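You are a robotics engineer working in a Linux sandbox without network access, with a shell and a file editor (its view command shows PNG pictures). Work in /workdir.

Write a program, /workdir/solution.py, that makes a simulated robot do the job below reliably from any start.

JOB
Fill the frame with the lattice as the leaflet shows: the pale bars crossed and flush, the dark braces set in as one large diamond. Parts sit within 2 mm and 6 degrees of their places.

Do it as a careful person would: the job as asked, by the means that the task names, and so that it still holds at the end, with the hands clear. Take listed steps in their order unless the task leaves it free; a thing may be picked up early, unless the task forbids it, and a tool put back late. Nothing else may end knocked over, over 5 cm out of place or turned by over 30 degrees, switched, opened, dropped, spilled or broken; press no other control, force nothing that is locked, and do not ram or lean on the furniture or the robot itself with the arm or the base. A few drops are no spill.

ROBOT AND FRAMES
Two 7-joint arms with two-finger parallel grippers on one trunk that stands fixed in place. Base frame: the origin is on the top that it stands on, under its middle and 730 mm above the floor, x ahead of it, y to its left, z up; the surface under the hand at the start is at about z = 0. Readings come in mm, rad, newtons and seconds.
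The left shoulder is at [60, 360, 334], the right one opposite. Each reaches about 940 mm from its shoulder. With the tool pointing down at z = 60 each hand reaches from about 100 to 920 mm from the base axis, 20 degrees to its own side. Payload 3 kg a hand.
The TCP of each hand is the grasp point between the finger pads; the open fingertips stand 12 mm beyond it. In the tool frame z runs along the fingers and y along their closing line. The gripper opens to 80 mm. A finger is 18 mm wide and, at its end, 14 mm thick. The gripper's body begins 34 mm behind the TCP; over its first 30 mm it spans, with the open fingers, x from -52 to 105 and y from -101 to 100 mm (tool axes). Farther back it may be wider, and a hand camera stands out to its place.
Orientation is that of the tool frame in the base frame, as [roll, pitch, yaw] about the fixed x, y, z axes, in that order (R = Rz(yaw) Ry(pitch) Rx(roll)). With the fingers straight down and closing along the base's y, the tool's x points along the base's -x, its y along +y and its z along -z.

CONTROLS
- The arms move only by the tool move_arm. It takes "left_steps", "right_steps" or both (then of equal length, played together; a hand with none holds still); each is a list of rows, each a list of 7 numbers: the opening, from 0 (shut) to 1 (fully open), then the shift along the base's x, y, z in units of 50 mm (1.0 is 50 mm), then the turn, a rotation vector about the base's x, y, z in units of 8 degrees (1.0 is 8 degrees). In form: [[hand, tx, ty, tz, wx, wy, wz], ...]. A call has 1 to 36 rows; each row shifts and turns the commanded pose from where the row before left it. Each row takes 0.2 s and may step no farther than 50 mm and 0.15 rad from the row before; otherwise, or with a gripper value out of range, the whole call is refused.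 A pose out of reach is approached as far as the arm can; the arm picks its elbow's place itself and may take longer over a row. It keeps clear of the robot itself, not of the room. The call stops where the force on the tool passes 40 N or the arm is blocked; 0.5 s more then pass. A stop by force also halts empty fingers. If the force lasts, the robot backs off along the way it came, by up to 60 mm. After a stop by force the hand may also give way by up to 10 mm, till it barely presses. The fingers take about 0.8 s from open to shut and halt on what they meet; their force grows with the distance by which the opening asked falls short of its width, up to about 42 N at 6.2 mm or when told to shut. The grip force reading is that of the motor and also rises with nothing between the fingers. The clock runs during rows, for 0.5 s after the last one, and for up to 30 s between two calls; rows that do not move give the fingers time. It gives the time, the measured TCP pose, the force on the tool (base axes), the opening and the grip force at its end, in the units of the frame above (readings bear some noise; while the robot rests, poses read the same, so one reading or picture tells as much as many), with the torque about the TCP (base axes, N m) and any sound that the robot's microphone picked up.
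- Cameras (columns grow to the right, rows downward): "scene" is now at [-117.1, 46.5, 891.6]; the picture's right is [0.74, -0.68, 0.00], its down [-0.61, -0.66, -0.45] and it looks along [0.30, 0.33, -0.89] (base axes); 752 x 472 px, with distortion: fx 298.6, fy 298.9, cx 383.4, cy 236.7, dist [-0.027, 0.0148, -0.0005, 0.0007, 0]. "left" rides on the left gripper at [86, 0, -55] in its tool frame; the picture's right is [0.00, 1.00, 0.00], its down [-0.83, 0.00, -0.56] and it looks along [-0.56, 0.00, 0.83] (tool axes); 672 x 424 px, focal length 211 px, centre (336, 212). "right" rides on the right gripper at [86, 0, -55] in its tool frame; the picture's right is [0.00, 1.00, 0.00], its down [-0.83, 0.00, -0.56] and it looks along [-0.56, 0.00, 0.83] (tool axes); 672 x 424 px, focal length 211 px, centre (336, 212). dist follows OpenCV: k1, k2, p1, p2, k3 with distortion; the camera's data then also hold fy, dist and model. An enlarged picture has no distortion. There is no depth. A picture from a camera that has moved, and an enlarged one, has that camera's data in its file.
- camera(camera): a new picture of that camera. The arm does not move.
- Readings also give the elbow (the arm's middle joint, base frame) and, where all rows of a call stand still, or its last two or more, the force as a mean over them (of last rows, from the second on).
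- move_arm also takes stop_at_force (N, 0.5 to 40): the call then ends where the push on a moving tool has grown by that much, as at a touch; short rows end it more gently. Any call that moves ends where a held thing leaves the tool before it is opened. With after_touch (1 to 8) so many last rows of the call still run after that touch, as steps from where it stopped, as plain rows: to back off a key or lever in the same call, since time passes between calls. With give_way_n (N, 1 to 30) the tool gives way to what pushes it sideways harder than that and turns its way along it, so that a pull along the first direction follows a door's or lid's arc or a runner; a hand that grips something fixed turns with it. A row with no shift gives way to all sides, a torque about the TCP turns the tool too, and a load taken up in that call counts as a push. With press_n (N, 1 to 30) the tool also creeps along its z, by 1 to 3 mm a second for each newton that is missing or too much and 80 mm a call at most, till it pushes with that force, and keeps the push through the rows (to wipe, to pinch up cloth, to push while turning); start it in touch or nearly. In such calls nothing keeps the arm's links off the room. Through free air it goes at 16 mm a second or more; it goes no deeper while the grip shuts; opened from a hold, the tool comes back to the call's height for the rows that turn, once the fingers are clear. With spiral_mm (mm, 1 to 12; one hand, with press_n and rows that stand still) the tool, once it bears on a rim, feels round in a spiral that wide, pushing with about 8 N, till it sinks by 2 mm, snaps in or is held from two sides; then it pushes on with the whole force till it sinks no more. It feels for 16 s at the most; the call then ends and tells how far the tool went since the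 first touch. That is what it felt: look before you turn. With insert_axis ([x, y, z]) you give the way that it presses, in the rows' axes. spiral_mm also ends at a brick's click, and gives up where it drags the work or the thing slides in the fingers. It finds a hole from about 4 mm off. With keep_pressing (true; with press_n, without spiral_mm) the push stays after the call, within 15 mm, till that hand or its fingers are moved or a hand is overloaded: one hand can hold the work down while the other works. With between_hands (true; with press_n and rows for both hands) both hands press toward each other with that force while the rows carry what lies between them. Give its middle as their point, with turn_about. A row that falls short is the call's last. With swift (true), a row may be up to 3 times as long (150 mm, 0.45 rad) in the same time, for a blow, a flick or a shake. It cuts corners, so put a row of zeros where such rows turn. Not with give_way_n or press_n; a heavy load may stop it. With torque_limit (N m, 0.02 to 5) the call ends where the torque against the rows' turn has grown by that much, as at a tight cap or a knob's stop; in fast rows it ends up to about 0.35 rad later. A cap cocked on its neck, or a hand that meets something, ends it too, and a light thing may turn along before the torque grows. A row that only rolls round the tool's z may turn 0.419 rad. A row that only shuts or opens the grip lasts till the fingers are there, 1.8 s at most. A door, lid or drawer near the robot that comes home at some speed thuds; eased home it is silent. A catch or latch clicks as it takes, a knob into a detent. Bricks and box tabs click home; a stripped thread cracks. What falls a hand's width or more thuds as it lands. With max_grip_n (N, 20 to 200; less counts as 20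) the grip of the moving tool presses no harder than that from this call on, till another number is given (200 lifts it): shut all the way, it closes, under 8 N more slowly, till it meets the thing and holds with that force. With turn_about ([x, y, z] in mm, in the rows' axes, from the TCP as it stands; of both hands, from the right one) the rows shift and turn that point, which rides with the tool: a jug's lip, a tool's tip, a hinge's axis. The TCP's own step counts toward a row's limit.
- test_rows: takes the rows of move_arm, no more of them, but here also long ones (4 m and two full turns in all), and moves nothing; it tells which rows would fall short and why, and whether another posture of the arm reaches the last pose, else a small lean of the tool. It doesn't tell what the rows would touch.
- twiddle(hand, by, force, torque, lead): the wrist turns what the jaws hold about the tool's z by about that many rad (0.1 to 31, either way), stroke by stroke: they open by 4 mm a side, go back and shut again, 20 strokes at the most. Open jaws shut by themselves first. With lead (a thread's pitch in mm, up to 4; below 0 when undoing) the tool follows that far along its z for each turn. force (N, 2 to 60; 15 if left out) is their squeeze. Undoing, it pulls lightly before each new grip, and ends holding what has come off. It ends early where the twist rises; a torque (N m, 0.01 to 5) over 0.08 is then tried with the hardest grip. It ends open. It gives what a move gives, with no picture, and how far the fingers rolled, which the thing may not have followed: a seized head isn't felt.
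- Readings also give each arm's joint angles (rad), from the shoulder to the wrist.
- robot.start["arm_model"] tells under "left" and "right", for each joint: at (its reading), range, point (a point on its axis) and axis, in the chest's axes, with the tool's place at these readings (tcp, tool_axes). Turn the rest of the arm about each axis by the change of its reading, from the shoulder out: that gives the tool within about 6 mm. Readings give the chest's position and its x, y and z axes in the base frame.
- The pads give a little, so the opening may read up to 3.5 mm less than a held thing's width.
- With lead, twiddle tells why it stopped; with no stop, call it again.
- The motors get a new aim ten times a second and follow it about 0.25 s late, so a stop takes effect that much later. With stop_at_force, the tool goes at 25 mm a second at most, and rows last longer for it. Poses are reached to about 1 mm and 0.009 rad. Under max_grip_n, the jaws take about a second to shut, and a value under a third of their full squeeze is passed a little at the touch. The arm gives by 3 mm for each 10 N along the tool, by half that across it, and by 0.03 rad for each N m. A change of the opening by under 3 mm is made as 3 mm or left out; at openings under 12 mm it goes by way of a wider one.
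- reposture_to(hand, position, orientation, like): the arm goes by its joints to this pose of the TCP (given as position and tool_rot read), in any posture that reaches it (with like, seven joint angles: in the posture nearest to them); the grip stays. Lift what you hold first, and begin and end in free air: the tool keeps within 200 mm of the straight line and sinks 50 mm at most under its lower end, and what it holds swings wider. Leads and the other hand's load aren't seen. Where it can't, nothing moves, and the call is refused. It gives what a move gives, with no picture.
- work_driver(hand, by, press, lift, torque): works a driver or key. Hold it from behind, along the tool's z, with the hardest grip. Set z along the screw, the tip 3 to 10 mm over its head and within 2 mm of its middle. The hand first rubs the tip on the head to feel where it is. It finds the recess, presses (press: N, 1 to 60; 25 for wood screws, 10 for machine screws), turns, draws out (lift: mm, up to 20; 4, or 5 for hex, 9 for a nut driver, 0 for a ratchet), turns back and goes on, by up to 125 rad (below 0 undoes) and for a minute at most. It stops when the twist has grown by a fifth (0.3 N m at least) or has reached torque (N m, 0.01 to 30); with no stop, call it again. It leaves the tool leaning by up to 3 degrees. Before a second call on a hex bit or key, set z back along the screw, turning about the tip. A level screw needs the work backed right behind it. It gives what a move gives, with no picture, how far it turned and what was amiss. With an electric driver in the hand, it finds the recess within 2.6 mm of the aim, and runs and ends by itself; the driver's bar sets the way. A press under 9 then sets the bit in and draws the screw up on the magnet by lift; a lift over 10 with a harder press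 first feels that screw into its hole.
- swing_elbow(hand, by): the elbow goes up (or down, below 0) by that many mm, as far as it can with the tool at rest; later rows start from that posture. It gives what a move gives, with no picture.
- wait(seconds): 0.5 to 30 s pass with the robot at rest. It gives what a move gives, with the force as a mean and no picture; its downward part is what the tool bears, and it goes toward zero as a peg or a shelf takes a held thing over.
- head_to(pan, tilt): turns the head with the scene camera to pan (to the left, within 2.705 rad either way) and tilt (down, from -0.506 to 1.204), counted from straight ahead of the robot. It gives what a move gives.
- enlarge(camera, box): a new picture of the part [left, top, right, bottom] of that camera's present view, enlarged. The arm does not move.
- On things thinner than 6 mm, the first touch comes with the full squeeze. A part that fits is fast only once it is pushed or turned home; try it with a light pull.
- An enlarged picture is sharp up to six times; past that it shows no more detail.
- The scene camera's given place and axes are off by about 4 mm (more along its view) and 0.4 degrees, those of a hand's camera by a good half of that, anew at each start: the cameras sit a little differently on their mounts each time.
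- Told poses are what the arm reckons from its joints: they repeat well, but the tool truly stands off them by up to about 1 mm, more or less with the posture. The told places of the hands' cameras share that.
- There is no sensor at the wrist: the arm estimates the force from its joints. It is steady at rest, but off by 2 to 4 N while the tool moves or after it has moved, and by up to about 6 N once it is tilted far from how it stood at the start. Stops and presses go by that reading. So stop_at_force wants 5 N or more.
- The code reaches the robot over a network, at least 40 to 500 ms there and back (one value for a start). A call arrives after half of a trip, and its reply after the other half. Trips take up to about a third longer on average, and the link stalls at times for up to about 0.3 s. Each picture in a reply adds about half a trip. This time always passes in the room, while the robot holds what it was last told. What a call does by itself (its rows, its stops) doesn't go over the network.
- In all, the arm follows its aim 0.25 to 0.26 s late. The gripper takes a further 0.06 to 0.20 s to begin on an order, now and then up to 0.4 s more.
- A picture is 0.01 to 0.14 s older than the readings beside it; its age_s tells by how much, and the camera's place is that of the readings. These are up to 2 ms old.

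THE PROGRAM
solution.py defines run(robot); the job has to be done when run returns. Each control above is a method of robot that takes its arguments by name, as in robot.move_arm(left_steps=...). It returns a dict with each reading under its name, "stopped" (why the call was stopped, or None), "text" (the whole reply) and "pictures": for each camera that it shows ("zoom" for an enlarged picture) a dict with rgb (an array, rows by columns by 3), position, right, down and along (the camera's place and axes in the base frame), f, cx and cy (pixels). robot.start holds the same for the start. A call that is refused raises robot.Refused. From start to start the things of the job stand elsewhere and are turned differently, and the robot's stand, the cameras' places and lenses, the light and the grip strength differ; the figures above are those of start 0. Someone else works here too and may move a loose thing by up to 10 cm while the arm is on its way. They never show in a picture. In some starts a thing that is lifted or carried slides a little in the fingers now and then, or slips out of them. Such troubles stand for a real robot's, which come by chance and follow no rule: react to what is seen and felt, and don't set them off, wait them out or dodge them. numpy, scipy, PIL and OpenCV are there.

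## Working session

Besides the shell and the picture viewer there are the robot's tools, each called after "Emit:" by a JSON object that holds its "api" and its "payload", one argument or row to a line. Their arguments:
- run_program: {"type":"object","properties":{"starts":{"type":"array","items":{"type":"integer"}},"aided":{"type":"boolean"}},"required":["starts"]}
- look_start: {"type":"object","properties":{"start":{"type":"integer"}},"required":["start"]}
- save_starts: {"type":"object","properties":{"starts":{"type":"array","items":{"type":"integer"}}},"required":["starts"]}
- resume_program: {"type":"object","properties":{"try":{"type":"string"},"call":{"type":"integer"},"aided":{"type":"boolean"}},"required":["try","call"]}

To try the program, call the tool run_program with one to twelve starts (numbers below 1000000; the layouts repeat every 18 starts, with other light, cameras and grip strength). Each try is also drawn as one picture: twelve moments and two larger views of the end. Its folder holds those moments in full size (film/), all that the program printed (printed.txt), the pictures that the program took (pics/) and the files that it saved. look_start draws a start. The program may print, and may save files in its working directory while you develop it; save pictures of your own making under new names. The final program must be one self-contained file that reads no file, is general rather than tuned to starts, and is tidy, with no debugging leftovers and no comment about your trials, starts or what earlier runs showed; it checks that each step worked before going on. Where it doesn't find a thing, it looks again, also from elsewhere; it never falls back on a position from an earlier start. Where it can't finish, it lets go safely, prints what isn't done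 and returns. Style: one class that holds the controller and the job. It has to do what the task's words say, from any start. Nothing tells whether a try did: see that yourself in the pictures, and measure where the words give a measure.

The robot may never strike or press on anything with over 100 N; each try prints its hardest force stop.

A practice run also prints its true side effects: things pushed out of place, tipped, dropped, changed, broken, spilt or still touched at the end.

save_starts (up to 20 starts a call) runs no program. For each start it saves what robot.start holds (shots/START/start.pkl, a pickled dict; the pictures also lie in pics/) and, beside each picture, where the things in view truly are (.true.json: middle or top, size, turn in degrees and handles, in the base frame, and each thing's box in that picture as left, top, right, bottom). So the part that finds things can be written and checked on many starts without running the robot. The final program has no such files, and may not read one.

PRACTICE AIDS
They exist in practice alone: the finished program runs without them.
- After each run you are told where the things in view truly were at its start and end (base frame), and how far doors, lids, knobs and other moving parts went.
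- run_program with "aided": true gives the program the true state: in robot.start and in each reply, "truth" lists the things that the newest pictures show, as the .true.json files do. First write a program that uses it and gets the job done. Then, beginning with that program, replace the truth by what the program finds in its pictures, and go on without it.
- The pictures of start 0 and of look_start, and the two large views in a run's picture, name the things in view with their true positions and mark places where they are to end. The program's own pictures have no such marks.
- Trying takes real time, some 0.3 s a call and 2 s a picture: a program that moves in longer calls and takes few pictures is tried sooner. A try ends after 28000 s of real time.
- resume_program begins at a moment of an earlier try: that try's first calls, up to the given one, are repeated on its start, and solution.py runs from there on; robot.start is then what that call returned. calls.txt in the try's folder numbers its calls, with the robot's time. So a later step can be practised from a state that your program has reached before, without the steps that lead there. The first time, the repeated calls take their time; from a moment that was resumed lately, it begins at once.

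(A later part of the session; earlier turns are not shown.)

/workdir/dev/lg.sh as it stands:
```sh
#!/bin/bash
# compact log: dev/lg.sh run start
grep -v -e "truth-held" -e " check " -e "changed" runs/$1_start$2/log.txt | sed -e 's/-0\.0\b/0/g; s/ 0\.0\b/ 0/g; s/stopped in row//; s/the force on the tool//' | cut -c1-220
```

Emit:
{"api": "run_program", "payload": {
  "starts": [20,22,29,31,35,24],
  "aided": true
}}

```text
start 20: the program ran to its end; ended at 1466 s after 879 calls; force stops 2, the hardest at 40 N; side effects: none; picture: runs/035_start20/film.png
truly, at the start (base frame, mm): notched bar middle [301.0, 127.0, 19.0], turned -179.0 degrees; notched bar middle [178.0, 344.0, 3.0], turned -83.0 degrees; notched bar middle [250.0, 179.0, 19.0], turned -174.0 degrees; notched bar middle [376.0, 270.0, 19.0], turned -90.0 degrees; notched bar middle [418.0, 270.0, 19.0], turned -90.0 degrees; notched bar middle [460.0, 270.0, 19.0], turned -90.0 degrees; pointed brace middle [405.0, -252.0, 19.0], turned 161.0 degrees; pointed brace middle [346.0, -151.0, 19.0], turned 178.0 degrees; pointed brace middle [429.0, -145.0, 19.0], turned -151.0 degrees; pointed brace middle [491.0, -116.0, 19.0], turned -64.0 degrees; pointed brace middle [228.0, -368.0, 19.0], turned -167.0 degrees; pointed brace middle [394.0, -373.0, 19.0], turned -23.0 degrees; pointed brace middle [227.0, -216.0, 19.0], turned 119.0 degrees; pointed brace middle [487.0, -385.0, 19.0], turned 14.0 degrees; lattice panel leaflet middle [633.0, -19.0, 133.0], turned -92.0 degrees; split spindle middle [316.0, -585.0, 82.0], turned 10.0 degrees
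truly, at the end (base frame, mm): notched bar middle [297.0, 0.0, 22.0], turned 90.0 degrees; notched bar middle [389.0, 0.0, 22.0], turned 90.0 degrees; notched bar middle [343.0, 0.0, 22.0], turned -90.0 degrees; notched bar middle [344.0, -46.0, 22.0], turned 0.0 degrees; notched bar middle [343.0, 0.0, 22.0], turned 0.0 degrees; notched bar middle [343.0, 46.0, 22.0], turned -180.0 degrees; pointed brace middle [405.0, -252.0, 19.0], turned 161.0 degrees; pointed brace middle [346.0, -151.0, 19.0], turned 178.0 degrees; pointed brace middle [434.0, -154.0, 13.0], turned -150.0 degrees; pointed brace middle [491.0, -116.0, 19.0], turned -64.0 degrees; pointed brace middle [228.0, -368.0, 19.0], turned -167.0 degrees; pointed brace middle [394.0, -373.0, 19.0], turned -23.0 degrees; pointed brace middle [227.0, -216.0, 19.0], turned 119.0 degrees; pointed brace middle [487.0, -385.0, 19.0], turned 14.0 degrees

start 22: the program ran to its end; ended at 2227 s after 1341 calls; force stops 4, the hardest at 45 N; side effects: none; picture: runs/035_start22/film.png
truly, at the start (base frame, mm): notched bar middle [188.0, 99.0, 17.0], turned 138.0 degrees; notched bar middle [292.0, 170.0, 19.0], turned -90.0 degrees; notched bar middle [334.0, 170.0, 19.0], turned -90.0 degrees; notched bar middle [376.0, 170.0, 19.0], turned -90.0 degrees; notched bar middle [418.0, 170.0, 19.0], turned -90.0 degrees; notched bar middle [460.0, 170.0, 19.0], turned -90.0 degrees; pointed brace middle [191.0, -49.0, 8.0], turned -86.0 degrees; pointed brace middle [493.0, -301.0, 19.0], turned -67.0 degrees; pointed brace middle [334.0, -265.0, 19.0], turned 112.0 degrees; pointed brace middle [425.0, -248.0, 19.0], turned -88.0 degrees; pointed brace middle [464.0, -481.0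, 19.0], turned 24.0 degrees; pointed brace middle [201.0, -361.0, 19.0], turned 137.0 degrees; pointed brace middle [499.0, -433.0, 19.0], turned -166.0 degrees; pointed brace middle [299.0, -348.0, 19.0], turned 117.0 degrees; lattice panel leaflet middle [644.0, -103.0, 133.0], turned -92.0 degrees; lattice frame middle [343.0, -100.0, 20.0], turned -90.0 degrees
truly, at the end (base frame, mm): notched bar middle [149.0, -63.0, 24.0], turned 178.0 degrees; notched bar middle [151.0, -17.0, 24.0], turned 178.0 degrees; notched bar middle [147.0, -110.0, 24.0], turned -2.0 degrees; notched bar middle [187.0, -99.0, 45.0], turned 90.0 degrees; notched bar middle [149.0, -64.0, 24.0], turned 88.0 degrees; notched bar middle [104.0, -62.0, 19.0], turned 88.0 degrees; pointed brace middle [470.0, -110.0, 19.0], turned -66.0 degrees; pointed brace middle [311.0, -74.0, 19.0], turned 113.0 degrees; pointed brace middle [401.0, -56.0, 19.0], turned -87.0 degrees; pointed brace middle [473.0, -439.0, 3.0], turned 43.0 degrees; pointed brace middle [171.0, -273.0, 3.0], turned -91.0 degrees; pointed brace middle [480.0, -250.0, 13.0], turned -165.0 degrees; pointed brace middle [277.0, -158.0, 19.0], turned 118.0 degrees
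Not done: 1 bars and 8 braces are not in.

start 29: the program ran to its end; ended at 2118 s after 1019 calls; force stops 2, the hardest at 40 N; side effects: none; picture: runs/035_start29/film.png
truly, at the start (base frame, mm): notched bar middle [186.0, 294.0, 10.0], turned 73.0 degrees; notched bar middle [292.0, 270.0, 19.0], turned -90.0 degrees; notched bar middle [334.0, 270.0, 19.0], turned -90.0 degrees; notched bar middle [376.0, 270.0, 19.0], turned -90.0 degrees; notched bar middle [418.0, 270.0, 19.0], turned -90.0 degrees; notched bar middle [460.0, 270.0, 19.0], turned -90.0 degrees; pointed brace middle [323.0, -403.0, 15.0], turned 95.0 degrees; pointed brace middle [369.0, -152.0, 19.0], turned -169.0 degrees; pointed brace middle [525.0, -200.0, 3.0], turned 96.0 degrees; pointed brace middle [503.0, -68.0, 19.0], turned 70.0 degrees; pointed brace middle [407.0, -386.0, 19.0], turned 5.0 degrees; pointed brace middle [247.0, -388.0, 19.0], turned 41.0 degrees; pointed brace middle [268.0, -168.0, 19.0], turned -121.0 degrees; pointed brace middle [302.0, -247.0, 19.0], turned -155.0 degrees; lattice panel leaflet middle [640.0, 0.0, 133.0], turned -90.0 degrees; lattice frame middle [343.0, 0.0, 20.0], turned -90.0 degrees
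truly, at the end (base frame, mm): notched bar middle [297.0, 1.0, 22.0], turned -90.0 degrees; notched bar middle [390.0, 0.0, 22.0], turned -90.0 degrees; notched bar middle [343.0, 1.0, 22.0], turned -90.0 degrees; notched bar middle [343.0, 1.0, 22.0], turned 0.0 degrees; notched bar middle [343.0, -46.0, 22.0], turned 180.0 degrees; notched bar middle [344.0, 47.0, 22.0], turned 180.0 degrees; pointed brace middle [323.0, -403.0, 15.0], turned 95.0 degrees; pointed brace middle [369.0, -152.0, 19.0], turned -169.0 degrees; pointed brace middle [525.0, -200.0, 3.0], turned 96.0 degrees; pointed brace middle [503.0, -68.0, 19.0], turned 70.0 degrees; pointed brace middle [407.0, -386.0, 19.0], turned 5.0 degrees; pointed brace middle [247.0, -388.0, 19.0], turned 41.0 degrees; pointed brace middle [268.0, -168.0, 19.0], turned -121.0 degrees; pointed brace middle [302.0, -247.0, 19.0], turned -155.0 degrees

start 31: the program ran to its end; ended at 2826 s after 1350 calls; force stops 3, the hardest at 40 N; side effects: none; picture: runs/035_start31/film.png
truly, at the start (base frame, mm): notched bar middle [284.0, 620.0, 19.0], turned -90.0 degrees; notched bar middle [326.0, 620.0, 19.0], turned -90.0 degrees; notched bar middle [368.0, 620.0, 19.0], turned -90.0 degrees; notched bar middle [410.0, 620.0, 19.0], turned -90.0 degrees; pointed brace middle [429.0, 67.0, 19.0], turned -45.0 degrees; pointed brace middle [482.0, 367.0, 3.0], turned -107.0 degrees; pointed brace middle [445.0, 176.0, 19.0], turned 23.0 degrees; pointed brace middle [308.0, 212.0, 19.0], turned 164.0 degrees; pointed brace middle [151.0, 12.0, 19.0], turned -146.0 degrees; pointed brace middle [185.0, 116.0, 19.0], turned 176.0 degrees; pointed brace middle [166.0, 79.0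, 19.0], turned 148.0 degrees; pointed brace middle [288.0, 80.0, 19.0], turned 143.0 degrees; lattice panel leaflet middle [593.0, 377.0, 133.0], turned -89.0 degrees; lattice frame middle [293.0, 350.0, 20.0], turned -90.0 degrees; lattice panel parts board middle [305.0, 350.0, 8.0], turned -90.0 degrees
truly, at the end (base frame, mm): notched bar middle [247.0, 354.0, 24.0], turned -90.0 degrees; notched bar middle [339.0, 355.0, 24.0], turned -90.0 degrees; notched bar middle [293.0, 354.0, 24.0], turned -90.0 degrees; notched bar middle [326.0, 620.0, 19.0], turned -90.0 degrees; notched bar middle [368.0, 620.0, 19.0], turned -90.0 degrees; notched bar middle [410.0, 620.0, 19.0], turned -90.0 degrees; pointed brace middle [429.0, 67.0, 19.0], turned -45.0 degrees; pointed brace middle [482.0, 367.0, 3.0], turned -107.0 degrees; pointed brace middle [445.0, 176.0, 19.0], turned 23.0 degrees; pointed brace middle [308.0, 212.0, 19.0], turned 164.0 degrees; pointed brace middle [151.0, 12.0, 19.0], turned -146.0 degrees; pointed brace middle [185.0, 116.0, 19.0], turned 176.0 degrees; pointed brace middle [166.0, 79.0, 19.0], turned 148.0 degrees; pointed brace middle [288.0, 80.0, 19.0], turned 143.0 degrees
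Not done: 4 bars and 8 braces are not in.

start 35: the program ran to its end; ended at 1643 s after 951 calls; force stops 5, the hardest at 40 N; side effects: none; picture: runs/035_start35/film.png
truly, at the start (base frame, mm): notched bar middle [183.0, 645.0, 11.0], turned 58.0 degrees; notched bar middle [292.0, 620.0, 19.0], turned -90.0 degrees; notched bar middle [334.0, 620.0, 19.0], turned -90.0 degrees; notched bar middle [376.0, 620.0, 19.0], turned -90.0 degrees; notched bar middle [418.0, 620.0, 19.0], turned -90.0 degrees; notched bar middle [460.0, 620.0, 19.0], turned -90.0 degrees; pointed brace middle [402.0, 57.0, 19.0], turned -3.0 degrees; pointed brace middle [498.0, 321.0, 19.0], turned -148.0 degrees; pointed brace middle [496.0, 378.0, 19.0], turned -28.0 degrees; pointed brace middle [461.0, 165.0, 19.0], turned -74.0 degrees; pointed brace middle [357.0, -45.0, 17.0], turned -87.0 degrees; pointed brace middle [181.0, 231.0, 8.0], turned 145.0 degrees; pointed brace middle [435.0, 0.0, 19.0], turned -22.0 degrees; pointed brace middle [189.0, 30.0, 16.0], turned 5.0 degrees; lattice panel leaflet middle [651.0, 335.0, 133.0], turned -90.0 degrees; lattice frame middle [343.0, 350.0, 20.0], turned -90.0 degrees
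truly, at the end (base frame, mm): notched bar middle [297.0, 351.0, 22.0], turned 90.0 degrees; notched bar middle [390.0, 350.0, 22.0], turned -90.0 degrees; notched bar middle [343.0, 350.0, 22.0], turned -90.0 degrees; notched bar middle [343.0, 350.0, 22.0], turned 180.0 degrees; notched bar middle [344.0, 397.0, 22.0], turned 180.0 degrees; notched bar middle [343.0, 304.0, 22.0], turned 179.0 degrees; pointed brace middle [402.0, 57.0, 19.0], turned -3.0 degrees; pointed brace middle [498.0, 321.0, 19.0], turned -148.0 degrees; pointed brace middle [496.0, 378.0, 19.0], turned -28.0 degrees; pointed brace middle [461.0, 165.0, 19.0], turned -74.0 degrees; pointed brace middle [357.0, -45.0, 17.0], turned -87.0 degrees; pointed brace middle [181.0, 231.0, 8.0], turned 145.0 degrees; pointed brace middle [435.0, 0.0, 19.0], turned -22.0 degrees; pointed brace middle [189.0, 30.0, 16.0], turned 5.0 degrees

start 24: the program ran to its end; ended at 2389 s after 1146 calls; force stops 1, the hardest at 40 N; side effects: none; picture: runs/035_start24/film.png
truly, at the start (base frame, mm): notched bar middle [212.0, 192.0, 19.0], turned 114.0 degrees; notched bar middle [292.0, 170.0, 19.0], turned -90.0 degrees; notched bar middle [506.0, 212.0, 19.0], turned -100.0 degrees; notched bar middle [376.0, 170.0, 19.0], turned -90.0 degrees; notched bar middle [418.0, 170.0, 19.0], turned -90.0 degrees; notched bar middle [460.0, 170.0, 19.0], turned -90.0 degrees; pointed brace middle [275.0, -233.0, 19.0], turned 169.0 degrees; pointed brace middle [403.0, -254.0, 19.0], turned -172.0 degrees; pointed brace middle [497.0, -190.0, 19.0], turned -26.0 degrees; pointed brace middle [470.0, -314.0, 19.0], turned 59.0 degrees; pointed brace middle [190.0, -220.0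, 8.0], turned 103.0 degrees; pointed brace middle [203.0, -313.0, 19.0], turned 59.0 degrees; pointed brace middle [261.0, -285.0, 19.0], turned -176.0 degrees; pointed brace middle [363.0, -501.0, 16.0], turned 81.0 degrees; lattice panel leaflet middle [644.0, -171.0, 133.0], turned -91.0 degrees; lattice frame middle [343.0, -100.0, 20.0], turned -90.0 degrees
truly, at the end (base frame, mm): notched bar middle [389.0, -151.0, 25.0], turned 90.0 degrees; notched bar middle [342.0, -151.0, 25.0], turned -90.0 degrees; notched bar middle [297.0, -151.0, 25.0], turned -90.0 degrees; notched bar middle [376.0, 170.0, 19.0], turned -90.0 degrees; notched bar middle [315.0, 51.0, 19.0], turned 0.0 degrees; notched bar middle [342.0, -105.0, 23.0], turned 0.0 degrees; pointed brace middle [272.0, -243.0, 13.0], turned 169.0 degrees; pointed brace middle [408.0, -260.0, 13.0], turned -170.0 degrees; pointed brace middle [497.0, -190.0, 19.0], turned -26.0 degrees; pointed brace middle [470.0, -314.0, 19.0], turned 59.0 degrees; pointed brace middle [190.0, -220.0, 8.0], turned 103.0 degrees; pointed brace middle [203.0, -313.0, 19.0], turned 59.0 degrees; pointed brace middle [261.0, -285.0, 19.0], turned -176.0 degrees; pointed brace middle [363.0, -501.0, 16.0], turned 81.0 degrees
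EXC ValueError('attempt to get argmin of an empty sequence')
EXC ValueError('attempt to get argmin of an empty sequence')
EXC ValueError('attempt to get argmin of an empty sequence')
EXC ValueError('attempt to get argmin of an empty sequence')
EXC ValueError('attempt to get argmin of an empty sequence')
EXC ValueError('attempt to get argmin of an empty sequence')
EXC ValueError('attempt to get argmin of an empty sequence')
EXC ValueError('attempt to get argmin of an empty sequence')
EXC ValueError('attempt to get argmin of an empty sequence')
EXC ValueError('attempt to get argmin of an empty sequence')
EXC ValueError('attempt to get argmin of an empty sequence')
EXC ValueError('attempt to get argmin of an empty sequence')
EXC ValueError('attempt to get argmin of an empty sequence')
Not done: 4 bars and 8 braces are not in.
```

```bash
cd /workdir; for s in 20 22; do echo == $s; dev/lg.sh 035 $s | grep -E "SHOVED|rub|frame|SPOIL|insert|rock|Looking|press" | cut -c1-170 | head -75; done
```

```text
== 20
  84 #17 frame [0 0 0 -0.1 -0.1 0.1]
 116 #17 SHOVED ((frame [350.0 3.0 24.0] -91.00 2) (panel [355.0 0 8.0] -90.00 0))
Looking again: shoved.
 144 #25 frame [7.4 2.8 4.5 1.1 -1.3 -1.2]
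 158 #25 rub -4.00 [2.7 0 -3.8] (5.40 -0.40 6.50)
 160 #25   rubbed ((frame [345.0 -1.0 23.0] -90.00 1) (panel [355.0 0 8.0] -90.00 0))
Looking again: the frame had ridden up on its cleats.
 196 #33 frame [2.8 -0.4 2.3 -0.1 -1.4 0]
 208 #33 rub -0.09 [0 0.3 -3.2] (0.90 0.30 -1.50)
 210 #33   rubbed ((panel [355.0 0 8.0] -90.00 0) (frame [344.0 0 21.0] -90.00 1))
Looking again: the frame had ridden up on its cleats.
 240 #41 frame [1.2 0.1 0.8 -0.1 -0.3 -0.3]
 278 #43 SPOIL [0.0 -2.0 0 0 0 0]
 283 #43 insert 14.93 [-1.7 -0.1 -14.9 -0.2 -0.1 0] (1.70 0.20 -0.80) 0.00
 290 #43 rock -0.22 (1.40 -0.70 9.10)
 296 #44 SPOIL [0.0 0 0 0 0 -1.1]
 302 #44 insert 5.28 [-1.0 0.2 -5.2 0 -0.1 -0.1] (0.60 -0.60 -0.30) 0.00
 308 #44 rock -0.20 (-1.30 -2.10 9.10)
 326 #44 press 2.40 1.50 right 2.26 [389.3 -71.1] [412.4 -98.5]
 339 #44 press 15.40 1.10 right 2.74 [389.2 70.2] [366.1 97.5]
Looking again: a bar is not flush.
 369 #52 frame [1.6 0.2 1.2 -0.3 -0.7 -0.1]
 399 #54 SPOIL [0.0 2.1 0 0 0 0]
 404 #54 insert 0.16 [0.8 0 -0.2 -0.3 -0.2 0.1] (1.60 0.40 -1.20) 0.00
 423 #54 press 0.10 0.00 left 2.66 [343.0 -71.2] [319.9 -98.5]
 439 #54 press 0.20 -0.10 left 2.27 [343.0 70.2] [366.1 97.5]
 485 #57 SPOIL [0.0 0 0 0 0 1.0]
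 490 #57 insert 0.70 [-0.2 0.3 -0.7 -0.3 -0.4 0.1] (-3.30 -1.00 3.00) 0.00
 509 #57 press 0.20 -0.38 right 2.60 [296.8 -78.0] [319.9 -105.3]
 525 #57 press 0.10 -0.20 right 2.43 [296.7 70.2] [273.6 97.5]
 549 #57 SHOVED ((frame [337.0 -7.0 25.0] -87.00 2) (panel [355.0 0 8.0] -90.00 0))
Looking again: shoved.
 579 #65 frame [-6.0 -6.9 4.4 -1.0 0.9 3.2]
 600 #65 rub -4.00 [-0.8 -1.7 -3.1] (0.00 -3.10 5.30)
 602 #65   rubbed ((frame [343.0 -4.0 23.0] -90.00 1) (panel [355.0 0 8.0] -90.00 0))
Looking again: the frame had ridden up on its cleats.
 631 #73 frame [0 -4.1 2.3 -1.3 -0.3 0.2]
 644 #73 rub -0.21 [-0.9 -0.1 -2.7] (0.50 -0.50 0.50)
 645 #73   rubbed ((frame [343.0 -1.0 21.0] -90.00 1) (panel [355.0 0 8.0] -90.00 0))
Looking again: the frame had ridden up on its cleats.
 674 #81 frame [-0.2 -1.3 1.1 -0.6 -0.3 0.2]
 708 #81 rub 0.18 [2.7 2.1 0.1] (2.80 3.20 5.40)
 709 #81   rubbed ((frame [343.0 -1.0 21.0] -90.00 1) (panel [355.0 0 8.0] -90.00 0))
 788 #91 frame [-0.4 -1.4 1.2 -0.7 -0.2 0.2]
Looking again: the right hand does not hold its bar.
 888 #102 frame [-0.5 -1.4 0.9 -0.6 -0.2 0.2]
 980 #105 SPOIL [2.3 0 0 0 0 0]
 986 #105 insert 3.02 [-0.2 0.4 -3.0 0 0 0] (1.40 1.00 0.50) 0.00
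 993 #105 rock -0.28 (1.20 2.10 7.90)
1010 #105 press 14.40 2.00 left 2.84 [389.3 -71.1] [366.2 -98.5]
1025 #105 press 2.90 0.20 left 2.18 [389.2 70.2] [412.3 97.5]
Looking again: a bar is not flush.
1052 #113 frame [0.9 -1.2 0.9 -0.6 -0.3 0]
1097 #116 SPOIL [0.0 0 0 0 0 -1.1]
1103 #116 insert -0.16 [-0.8 0.3 0.2 0.3 -0.3 -0.3] (0.00 -0.90 0.40) 0.00
1120 #116 press -0.30 1.70 right 2.26 [389.3 -71.1] [412.4 -98.5]
1137 #116 press 0.00 0.00 right 2.74 [389.2 70.2] [366.1 97.5]
1164 #118 SPOIL [0.0 0 0 0 0 0.9]
1169 #118 insert 0.39 [0.1 -0.9 -0.4 0 0 0.2] (2.00 0.10 -0.90) 0.00
1187 #118 press 0.00 -0.10 left 2.52 [272.3 45.7] [245.0 22.6]
1202 #118 press 0.10 -0.10 left 2.37 [413.7 45.8] [441.0 68.9]
1222 #120 SPOIL [2.4 0 0 0 0 0]
1227 #120 insert 1.20 [-0.6 -0.5 -1.2 -0.2 -0.4 -0.3] (3.40 0.80 1.90) 0.00
1245 #120 press 0.20 -0.10 left 2.30 [272.3 -0.5] [245.0 -23.6]
1261 #120 press 0.00 0.10 left 2.51 [413.7 -0.5] [441.0 22.7]
1282 #120 SHOVED ((frame [349.0 -1.0 23.0] -90.00 1) (panel [355.0 0 8.0] -90.00 0))
Looking again: shoved.
1311 #128 frame [6.3 -0.8 3.1 -0.1 -1.7 -0.1]
1331 #128 rub -1.25 [0.4 0 -4.4] (-0.80 -0.90 1.20)
1332 #128   rubbed ((panel [355.0 0 8.0] -90.00 0) (frame [344.0 0 21.0] -90.00 1))
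Looking again: the frame had ridden up on its cleats.
1360 #136 frame [0.6 0.5 1.2 0.2 -0.9 -0.3]
1385 #138 SPOIL [0.0 1.7 0 0 0 0]
1389 #138 insert 15.23 [3.5 -0.9 -14.9 0 -0.2 0.1] (0.20 0.10 -1.60) 0.00
1396 #138 rock -0.30 (-0.20 0.80 9.40)
== 22
  88 #17 frame [0.0 0 -0.2 -0.1 -0.1 0]
 119 #17 SHOVED ((frame [342.0 -98.0 23.0] -90.00 1) (panel [355.0 -100.0 8.0] -90.00 0))
Looking again: shoved.
 155 #25 frame [-1.6 2.7 3.1 1.2 0.4 -0.4]
 174 #25 rub -1.02 [0.1 0.3 -3.2] (0.30 -0.10 0.50)
 176 #25   rubbed ((frame [343.0 -99.0 22.0] -90.00 1) (panel [355.0 -100.0 8.0] -90.00 0))
Looking again: the frame had ridden up on its cleats.
 211 #33 frame [-1.1 1.3 1.9 0.2 0.4 -0.3]
 230 #33 rub -1.15 [0.7 0.8 -3.2] (1.20 -0.70 -0.50)
 232 #33   rubbed ((frame [344.0 -99.0 20.0] -90.00 0) (panel [355.0 -100.0 8.0] -90.00 0))
Looking again: the frame had ridden up on its cleats.
 266 #41 frame [0.3 0.9 -0.7 -0.1 0.9 -0.1]
 298 #43 SPOIL [0.0 -2.6 0 0 0 0]
 302 #43 insert 15.51 [1.0 -1.4 -15.5 -0.1 -0.4 -0.1] (0.20 1.60 -0.80) 0.00
 309 #43 rock -0.50 (-1.30 1.80 9.10)
 315 #44 SPOIL [2.0 0 0 0 0 0]
 321 #44 insert 5.53 [0.3 -0.2 -5.5 0.1 -0.3 0.2] (-1.00 -1.70 2.80) 0.00
 327 #44 rock -0.20 (-0.80 -1.10 7.00)
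 345 #44 press 2.80 -0.60 right 2.51 [389.4 -171.2] [412.6 -198.5]
 359 #44 press 14.80 -0.50 right 2.35 [389.4 -29.8] [366.2 -2.5]
Looking again: a bar is not flush.
 394 #52 frame [0.7 0.6 0.3 -0.2 0 0]
 433 #52 press 3.00 -0.50 left 3.59 [389.4 -171.2] [366.3 -198.5]
 446 #52 press 14.50 -0.40 left 2.43 [389.4 -29.8] [366.2 -2.5]
Looking again: a bar is not flush.
 480 #60 frame [0 0.8 0.3 0 0 0]
 512 #62 SPOIL [0.0 0 0 0 0 -1.2]
 516 #62 insert 15.89 [4.7 -0.2 -15.3 0 -0.6 0] (-0.80 2.50 -2.40) 0.00
 523 #62 rock -0.18 (-0.60 1.00 8.30)
 529 #63 SPOIL [0.0 0 0 0 0 -1.0]
 533 #63 insert 15.49 [2.8 -0.7 -15.2 0.1 -0.5 0.2] (-0.50 1.00 -1.40) 0.00
 535 #63 rock -16.08 (-2.70 -0.10 -2.20)
 542 #63 rock -0.04 (-7.00 -2.90 8.80)
 560 #63 press 0.30 -0.48 right 2.98 [341.4 -177.7] [364.6 -205.0]
 576 #63 press -0.10 -0.50 right 2.30 [343.1 -29.8] [320.0 -2.5]
 601 #65 SPOIL [0.0 0 0 0 0 0.9]
 606 #65 insert 1.41 [-0.1 0.3 -1.5 -0.4 0.2 0] (1.10 -0.30 3.60) 0.00
 624 #65 press 0.00 -0.40 left 3.17 [296.9 -171.2] [273.8 -198.5]
 640 #65 press -0.10 -0.30 left 2.28 [296.9 -29.9] [320.0 -2.5]
 651 #65 SHOVED ((frame [349.0 -99.0 23.0] -90.00 1) (panel [355.0 -100.0 8.0] -90.00 0))
Looking again: shoved.
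 686 #73 frame [5.5 0.8 2.7 0 -1.2 0]
 697 #73 rub -0.24 [0 0.1 -3.3] (0.40 1.00 0.10)
 699 #73   rubbed ((panel [355.0 -100.0 8.0] -90.00 0) (frame [344.0 -100.0 21.0] -90.00 1))
Looking again: the frame had ridden up on its cleats.
 732 #81 frame [1.5 0.3 1.3 -0.1 -0.6 -0.1]
 764 #83 SPOIL [2.3 0 0 0 0 0]
 770 #83 insert 4.48 [0.0 -0.2 -4.5 -0.2 -0.2 -0.3] (-2.80 0.00 0.20) 0.00
 776 #83 rock -0.18 (-6.20 -2.00 11.60)
 793 #83 press 2.60 1.10 right 2.52 [389.4 -171.2] [412.6 -198.5]
 806 #83 press 14.70 0.60 right 2.35 [389.4 -29.8] [366.2 -2.5]
Looking again: a bar is not flush.
 840 #91 frame [1.9 0.7 1.3 -0.3 -0.7 0]
 869 #91 press 3.30 0.70 left 3.60 [391.4 -170.4] [368.3 -197.8]
 882 #91 press 14.90 0.80 left 2.44 [391.2 -29.1] [368.1 -1.8]
Looking again: a bar is not flush.
 916 #99 frame [-0.6 -0.3 0.9 -0.1 -0.6 -0.1]
 969 #102 SPOIL [0.0 0 0 0 0 -1.1]
 974 #102 insert 4.30 [-0.7 0.6 -4.3 -0.1 -0.2 -0.3] (-0.20 2.00 1.70) 0.00
 981 #102 rock -0.17 (-1.60 2.20 10.90)
 998 #102 press -0.10 1.20 right 2.51 [391.4 -170.4] [414.6 -197.7]
1013 #102 press 0.20 0.80 right 2.36 [391.2 -29.1] [368.1 -1.8]
1040 #104 SPOIL [1.6 0 0 0 0 0]
1045 #104 insert -0.09 [0.3 -0.1 0.1 0 0.3 -0.2] (1.20 -0.50 2.40) 0.00
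1063 #104 press 0.10 -0.40 left 2.30 [274.3 -53.6] [247.0 -30.6]
1078 #104 press -0.10 -0.60 left 2.73 [415.7 -53.5] [443.0 -30.3]
1098 #106 SPOIL [0.0 0 0 0 0 -1.0]
1103 #106 insert 1.33 [-0.5 -0.3 -1.3 0 -0.4 -0.4] (-0.70 -2.50 3.70) 0.00
1122 #106 press 0.00 -0.40 left 2.47 [274.4 -99.9] [247.0 -76.8]
1138 #106 press -0.20 -0.40 left 3.03 [415.7 -99.7] [443.0 -76.6]
1152 #106 SHOVED ((frame [333.0 -99.0 24.0] -92.00 1) (panel [355.0 -100.0 8.0] -90.00 0))
Looking again: shoved.
1187 #114 frame [-12.6 0.2 4.4 0.3 0.8 -1.7]
1207 #114 rub -0.58 [0.4 -0.2 -3.8] (-0.20 1.30 1.90)
1208 #114   rubbed ((frame [342.0 -99.0 22.0] -90.00 1) (panel [355.0 -100.0 8.0] -90.00 0))
```

```bash
cd /workdir; dev/lg.sh 035 22 | awk '$1>=1200 || $1=="Looking" && f {f=1; print}' | cut -c1-190 | head -90
```

```text
Looking again: shoved.
Looking again: the frame had ridden up on its cleats.
Looking again: the frame had ridden up on its cleats.
Looking again: a bar is not flush.
Looking again: a bar is not flush.
Looking again: shoved.
Looking again: the frame had ridden up on its cleats.
Looking again: a bar is not flush.
Looking again: a bar is not flush.
Looking again: shoved.
1207 #114 rub -0.58 [0.4 -0.2 -3.8] (-0.20 1.30 1.90)
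1208 #114   rubbed ((frame [342.0 -99.0 22.0] -90.00 1) (panel [355.0 -100.0 8.0] -90.00 0))
Looking again: the frame had ridden up on its cleats.
1242 #122 frame [-3.4 0.7 2.4 0.4 0.6 -0.1]
1261 #122 rub -2.39 [-0.1 -1.1 -4.5] (-5.80 1.60 7.60)
1262 #122   rubbed ((frame [344.0 -100.0 20.0] -90.00 0) (panel [355.0 -100.0 8.0] -90.00 0))
Looking again: the frame had ridden up on its cleats.
1297 #130 frame [-1.3 -0.8 0.9 0 -0.1 0]
1297 #130 survey (1 8) [345.1 -99.8 0 0 0 0.1]
1297 #130 plan (right bar [375.6 169.4 19.0 -127.2 -127.3 0] 190 1.86)
1314 #131 look bar [0.1 0.8 0 0 0 0.1] 0.97
1326 #131 level 0.35 (0.00 1.90 0.50)
1327 #132 measure [-1.2 -0.4 0.3 0.1 0.2 0] [-0.2 0 0.1 0 0 0] 0.90 0.82
1327 #132 SPOIL [0.0 -2.2 0 0 0 0]
1332 #132 insert 15.29 [-2.2 0.2 -15.1 0.1 -0.5 -0.2] (-1.20 1.80 0.50) 0.00
1338 #132 rock -0.47 (-3.70 0.40 9.10)
1343 #132 level -0.54 (-1.20 1.80 1.50)
1344 #133 measure [-1.0 0 0.3 0.1 0.2 -0.1] [0.2 0 0 0 0 0] 0.90 0.83
1344 #133 SPOIL [0.0 0 0 0 0 -0.9]
1349 #133 insert 6.64 [-1.4 -0.2 -6.5 0.4 -0.2 -0.1] (-1.60 0.50 1.70) 0.00
1356 #133 rock -0.65 (-2.70 0.10 7.60)
1371 #133 press 14.20 -0.39 right 3.76 [269.8 -147.4] [242.4 -124.3]
1386 #133 press 3.00 -0.60 right 2.31 [415.8 -146.0] [443.1 -122.8]
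Looking again: a bar is not flush.
1420 #141 frame [-0.8 -1.0 0.9 -0.2 -0.2 0]
1420 #141 survey (0 8) [345.1 -99.8 0 0 0 0.1]
1420 #141 plan None
Looking again: no bar is within reach.
1464 #149 frame [-1.1 -1.1 0.9 -0.2 -0.4 -0.1]
1464 #149 survey (0 8) [345.1 -99.8 0 0 0 0.1]
1464 #149 plan None
Looking again: no bar is within reach.
1511 #157 frame [-0.8 -1.1 0.8 -0.3 -0.2 0]
1511 #157 survey (1 8) [345.1 -99.8 0 0 0 0.1]
1511 #157 plan (right bar [344.6 -142.9 38.0 3.0 -180.0 0] 450 20.69)
1537 #158 look bar [-0.6 -2.6 0 0 0 2.5] 0.98
1545 #158 lost 0.00 5.00 [350.2 -70.0 85.1]
Looking again: the right hand does not hold its bar.
1583 #168 frame [-13.1 -3.4 4.9 -1.4 1.1 -3.2]
1597 #168 rub -4.00 [0.6 0 -7.4] (-0.70 0.40 2.30)
1598 #168   rubbed ((frame [343.0 -98.0 21.0] -90.00 1) (panel [356.0 -99.0 8.0] -90.00 0))
Looking again: the frame had ridden up on its cleats.
1638 #178 frame [-3.5 1.3 1.2 0 0.5 0]
1638 #178 survey (1 8) [341.6 -98.5 0 0 0 0.1]
1658 #178    stop right row 2 (right hand): F passed its l [-0.5 -0.2 3.9] (-3.50 0.10 2.70)
1665 #178    stop right row 12 (right hand): F passed its  [-0.6 0.2 12.4] (-1.30 0.60 0.40)
1666 #178 press 14.40 1.41 right 4.39 [266.2 -145.0] [238.8 -121.9]
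1680 #178 press 3.30 -0.40 right 2.33 [412.4 -144.7] [439.6 -121.5]
Looking again: a bar is not flush.
1716 #186 frame [1.2 -0.3 1.7 0.2 0.2 0.1]
1716 #186 survey (1 8) [341.6 -98.5 0 0 0 0.1]
1716 #186 plan (right bar [343.2 -144.7 38.0 -1.1 -180.0 0] 450 20.70)
1744 #187 look bar [-0.4 0.8 0 0 0 -0.3] 0.97
Looking again: a bar was set down on something.
Looking again: the frame is not where it was.
1838 #204 frame [-0.4 1.1 3.0 -0.1 1.2 0.2]
1851 #204 rub -0.68 [-0.1 0.8 -1.6] (-0.90 2.40 0.70)
1852 #204   rubbed ((frame [317.0 93.0 21.0] -89.00 1) (panel [330.0 93.0 8.0] -89.00 0))
Looking again: the frame had ridden up on its cleats.
1895 #212 frame [2.2 0.7 1.4 -0.2 0.4 0.6]
1895 #212 survey (1 8) [316.2 92.7 0 0 0 0.6]
1895 #212 plan (left bar [315.7 50.6 38.0 -3.3 180.0 0] 0 20.54)
1930 #213 look bar [-0.7 -1.7 0 0 0 2.2] 0.97
1940 #213    stop left row 13 (left hand): F passed its l [43.5 7.1 11.4] (1.40 -0.90 -2.60)
Looking again: the left arm was held up on its way.
Looking again: the frame is not where it was.
2002 #225 REFUSED left [146.1 -185.5 230.0 -117.0 -117.0 -19.6]
2026 #228 frame [2.4 3.8 3.2 0.1 -7.3 -0.2]
2047 #228 rub -4.00 [4.5 1.7 -8.6] (5.60 3.00 6.80)
2049 #228   rubbed ((frame [150.0 -60.0 23.0] -3.00 7) (panel [330.0 93.0 8.0] -89.00 0))
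Looking again: the frame had ridden up on its cleats.
2087 #233 frame [-1.1 2.8 3.1 0.4 -7.0 -0.7]
2099 #233 rub -4.00 [2.1 0.4 -8.1] (2.90 2.80 5.50)
2100 #233   rubbed ((frame [150.0 -61.0 23.0] -3.00 7) (panel [330.0 93.0 8.0] -89.00 0))
Looking again: the frame had ridden up on its cleats.
2145 #239 frame [1.0 1.1 3.3 0 -7.5 -0.4]
2163 #239 rub -4.00 [1.8 0.8 -8.7] (3.20 3.10 4.20)
2164 #239   rubbed ((frame [149.0 -62.0 23.0] -3.00 7) (panel [330.0 93.0 8.0] -89.00 0))
Looking again: the frame had ridden up on its cleats.
2197 #246 frame [-0.1 -0.3 3.4 0.2 -7.4 -0.1]
```

```bash
cd /workdir; dev/lg.sh 035 24 | grep -v -E "plan|look |survey" | cut -c1-170 | sed -n '20,100p'
```

```text
 367 #43 rock -10.55 (2.60 -0.20 8.20)
 374 #43 rock -0.55 (7.10 -2.10 8.90)
 394 #43 press -0.40 1.60 left 3.16 [296.7 -170.5] [273.6 -197.9]
 411 #43 press 0.10 1.20 left 2.28 [296.2 -29.2] [319.3 -1.8]
 439 #44 level 0.19 (0.40 -1.60 0.60)
 440 #45 measure [-2.5 -0.2 1.0 -0.1 0 0] [0.4 0.4 0 0 0 -0.1] 0.85 0.99
 440 #45 SPOIL [0.0 0 0 0 0 -1.3]
 446 #45 insert 2.00 [-0.6 -0.7 -2.0 0.2 -0.3 -0.5] (3.50 -0.30 4.70) 0.00
 453 #45 rock -1.14 (0.60 -0.30 9.20)
 460 #45 rock -0.18 (3.30 -2.60 11.80)
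 481 #45 press 0.20 0.20 right 2.54 [389.2 -170.2] [412.4 -197.5]
 498 #45 press -0.60 0.60 right 2.35 [388.7 -28.9] [365.5 -1.6]
 521 #45 SHOVED ((frame [357.0 -93.0 25.0] -88.00 2) (panel [355.0 -100.0 8.0] -90.00 0))
Looking again: shoved.
 562 #53 frame [13.9 6.2 4.5 1.0 -1.2 1.9]
 578 #53 rub -2.96 [0.9 0.5 -6.5] (-0.60 -0.90 -0.20)
 579 #53   rubbed ((frame [342.0 -99.0 22.0] -91.00 1) (panel [355.0 -100.0 8.0] -90.00 0))
Looking again: the frame had ridden up on its cleats.
 620 #61 frame [-1.1 0.9 1.7 0.2 0.3 -0.5]
 657 #62 level 1.30 (0.40 0.00 1.30)
 658 #63 measure [-1.5 1.2 1.2 0.1 0.3 -0.5] [0.4 0.4 0 0 0 -0.1] 0.82 0.99
 658 #63 SPOIL [0.0 2.2 0 0 0 0]
 664 #63 insert 14.82 [4.0 0.7 -14.3 0 -0.1 -0.1] (0.00 0.20 1.10) 0.00
 672 #63 rock -0.32 (1.70 -1.10 8.80)
 677 #63 level -0.34 (-1.20 0.70 3.30)
 678 #64 measure [-1.3 1.2 1.2 0.1 0.3 -0.5] [0.2 0 0 0 0 0] 0.84 0.99
 678 #64 SPOIL [0.0 0 0 0 0 -1.3]
 683 #64 insert 14.98 [2.8 0 -14.7 -0.1 -0.2 0.1] (0.80 -0.10 0.90) 0.00
 690 #64    stop right None [0.2 -0.4 -16.6] (-0.40 -3.60 8.10)
 690 #64 rock -16.90 (-0.40 -3.60 8.10)
 698 #64 rock 0.24 (-0.80 -3.50 8.40)
 717 #64 press 0.10 0.62 right 2.96 [341.2 -176.9] [364.4 -204.2]
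 734 #64 press 0.70 -0.10 right 2.30 [342.5 -29.0] [319.3 -1.8]
 762 #65 level -0.13 (-1.00 0.00 0.20)
 764 #66 measure [0.5 -0.5 0.3 -0.1 -0.2 -0.4] [0.4 0.3 0 0.1 0 0.1] 0.71 0.85
 764 #66 SPOIL [0.0 0 0 0 0 -1.2]
 770 #66 insert 8.19 [-0.1 -0.9 -8.2 0.2 -0.5 -0.1] (-1.00 -3.80 1.80) 0.00
 777 #66    stop left None [0.9 0.6 -8.8] (0.40 -0.70 8.70)
 777 #66 rock -9.07 (0.40 -0.70 8.70)
 784 #66 rock 0.25 (0.40 0.50 9.10)
 804 #66 press 0.20 -0.30 left 2.33 [271.9 -53.7] [244.5 -30.6]
 822 #66 press -0.20 -0.10 left 2.72 [413.2 -53.2] [440.5 -30.0]
 843 #67 level 0.10 (-0.90 -1.10 1.40)
 845 #68 measure [0.5 -0.7 -0.2 -0.1 -0.1 -0.6] [0.7 0.4 0 0 0 0.2] 0.80 0.88
 845 #68 SPOIL [0.0 0 0 0 0 -1.3]
 850 #68 insert 8.57 [0.0 -1.4 -8.6 0.1 -0.3 -0.2] (-1.10 -4.30 2.00) 0.00
 858 #68 rock -1.73 (-2.20 -3.00 8.30)
 865 #68 rock -0.73 (-2.50 -2.50 8.00)
 885 #68 press 3.00 -0.20 left 2.49 [272.0 -99.9] [244.6 -76.9]
 900 #68 press 15.30 -0.30 left 3.02 [413.4 -99.5] [440.6 -76.3]
Looking again: a bar is not flush.
 942 #76 frame [0.1 -0.9 0.1 0.1 0.1 -0.4]
 972 #77 level -2.51 (-0.60 -1.60 0.80)
 974 #78 measure False [9.6 -0.3 0 0 0 0.3] 0.01 0.49
 976 #79 measure False [21.4 0.1 0 0 0 -0.1] 0.00 0.50
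 979 #80 measure [-0.3 -2.3 2.3 -0.2 0 -0.7] [9.3 -0.3 0 0.1 0 0.2] -0.02 0.50
Looking again: the bar in the hand, or the frame, is not to be made out.
1034 #88 frame [-0.2 9.1 1.9 -1.6 -0.1 0.8]
1054 #88    stop right None [1.1 1.9 -12.1] (0.20 2.90 4.10)
1054 #88 rub -4.00 [1.1 1.9 -16.1] (0.20 2.90 4.10)
1056 #88   rubbed ((frame [343.0 -150.0 23.0] -89.00 2) (panel [354.0 -100.0 8.0] -90.00 0))
Looking again: the frame had ridden up on its cleats.
1097 #96 frame [0 6.2 2.1 -1.4 -0.1 0.4]
1117 #96 rub -4.00 [0.9 1.2 -3.8] (0.90 2.40 5.70)
1119 #96   rubbed ((frame [343.0 -152.0 23.0] -90.00 2) (panel [354.0 -100.0 8.0] -90.00 0))
Looking again: the frame had ridden up on its cleats.
1161 #104 frame [-0.1 4.6 1.4 -1.7 -0.1 0.3]
1200 #104 press 11.20 -11.10 left 2.25 [271.5 -49.5] [244.0 -26.6]
1218 #104 press 12.30 -12.00 left 2.68 [412.9 -48.2] [440.0 -24.9]
Looking again: a bar is not flush.
1259 #112 frame [0.1 5.0 1.7 -1.4 -0.2 -0.1]
1305 #112 press 2.80 0.52 right 3.06 [337.2 -157.4] [360.5 -184.6]
1325 #112 press -0.90 -11.20 right 2.27 [342.2 -19.4] [318.9 7.7]
1342 #112 press 3.00 0.22 right 2.98 [337.2 -157.4] [360.5 -184.6]
1363 #112 press 1.40 -12.10 right 2.27 [342.2 -19.4] [318.9 7.7]
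Looking again: a bar is not flush.
1405 #120 frame [-0.4 5.9 1.7 -1.2 -0.1 -0.1]
Looking again: attempt to get argmin of an empty sequence.
Traceback sting(kind, pose, views, (0, -1.5, 1.5, -4, 4))
  File "solution.py", line 626, in fit_resting
    for start in self.resting(kind, line @ shift(y=aside), flat):
```

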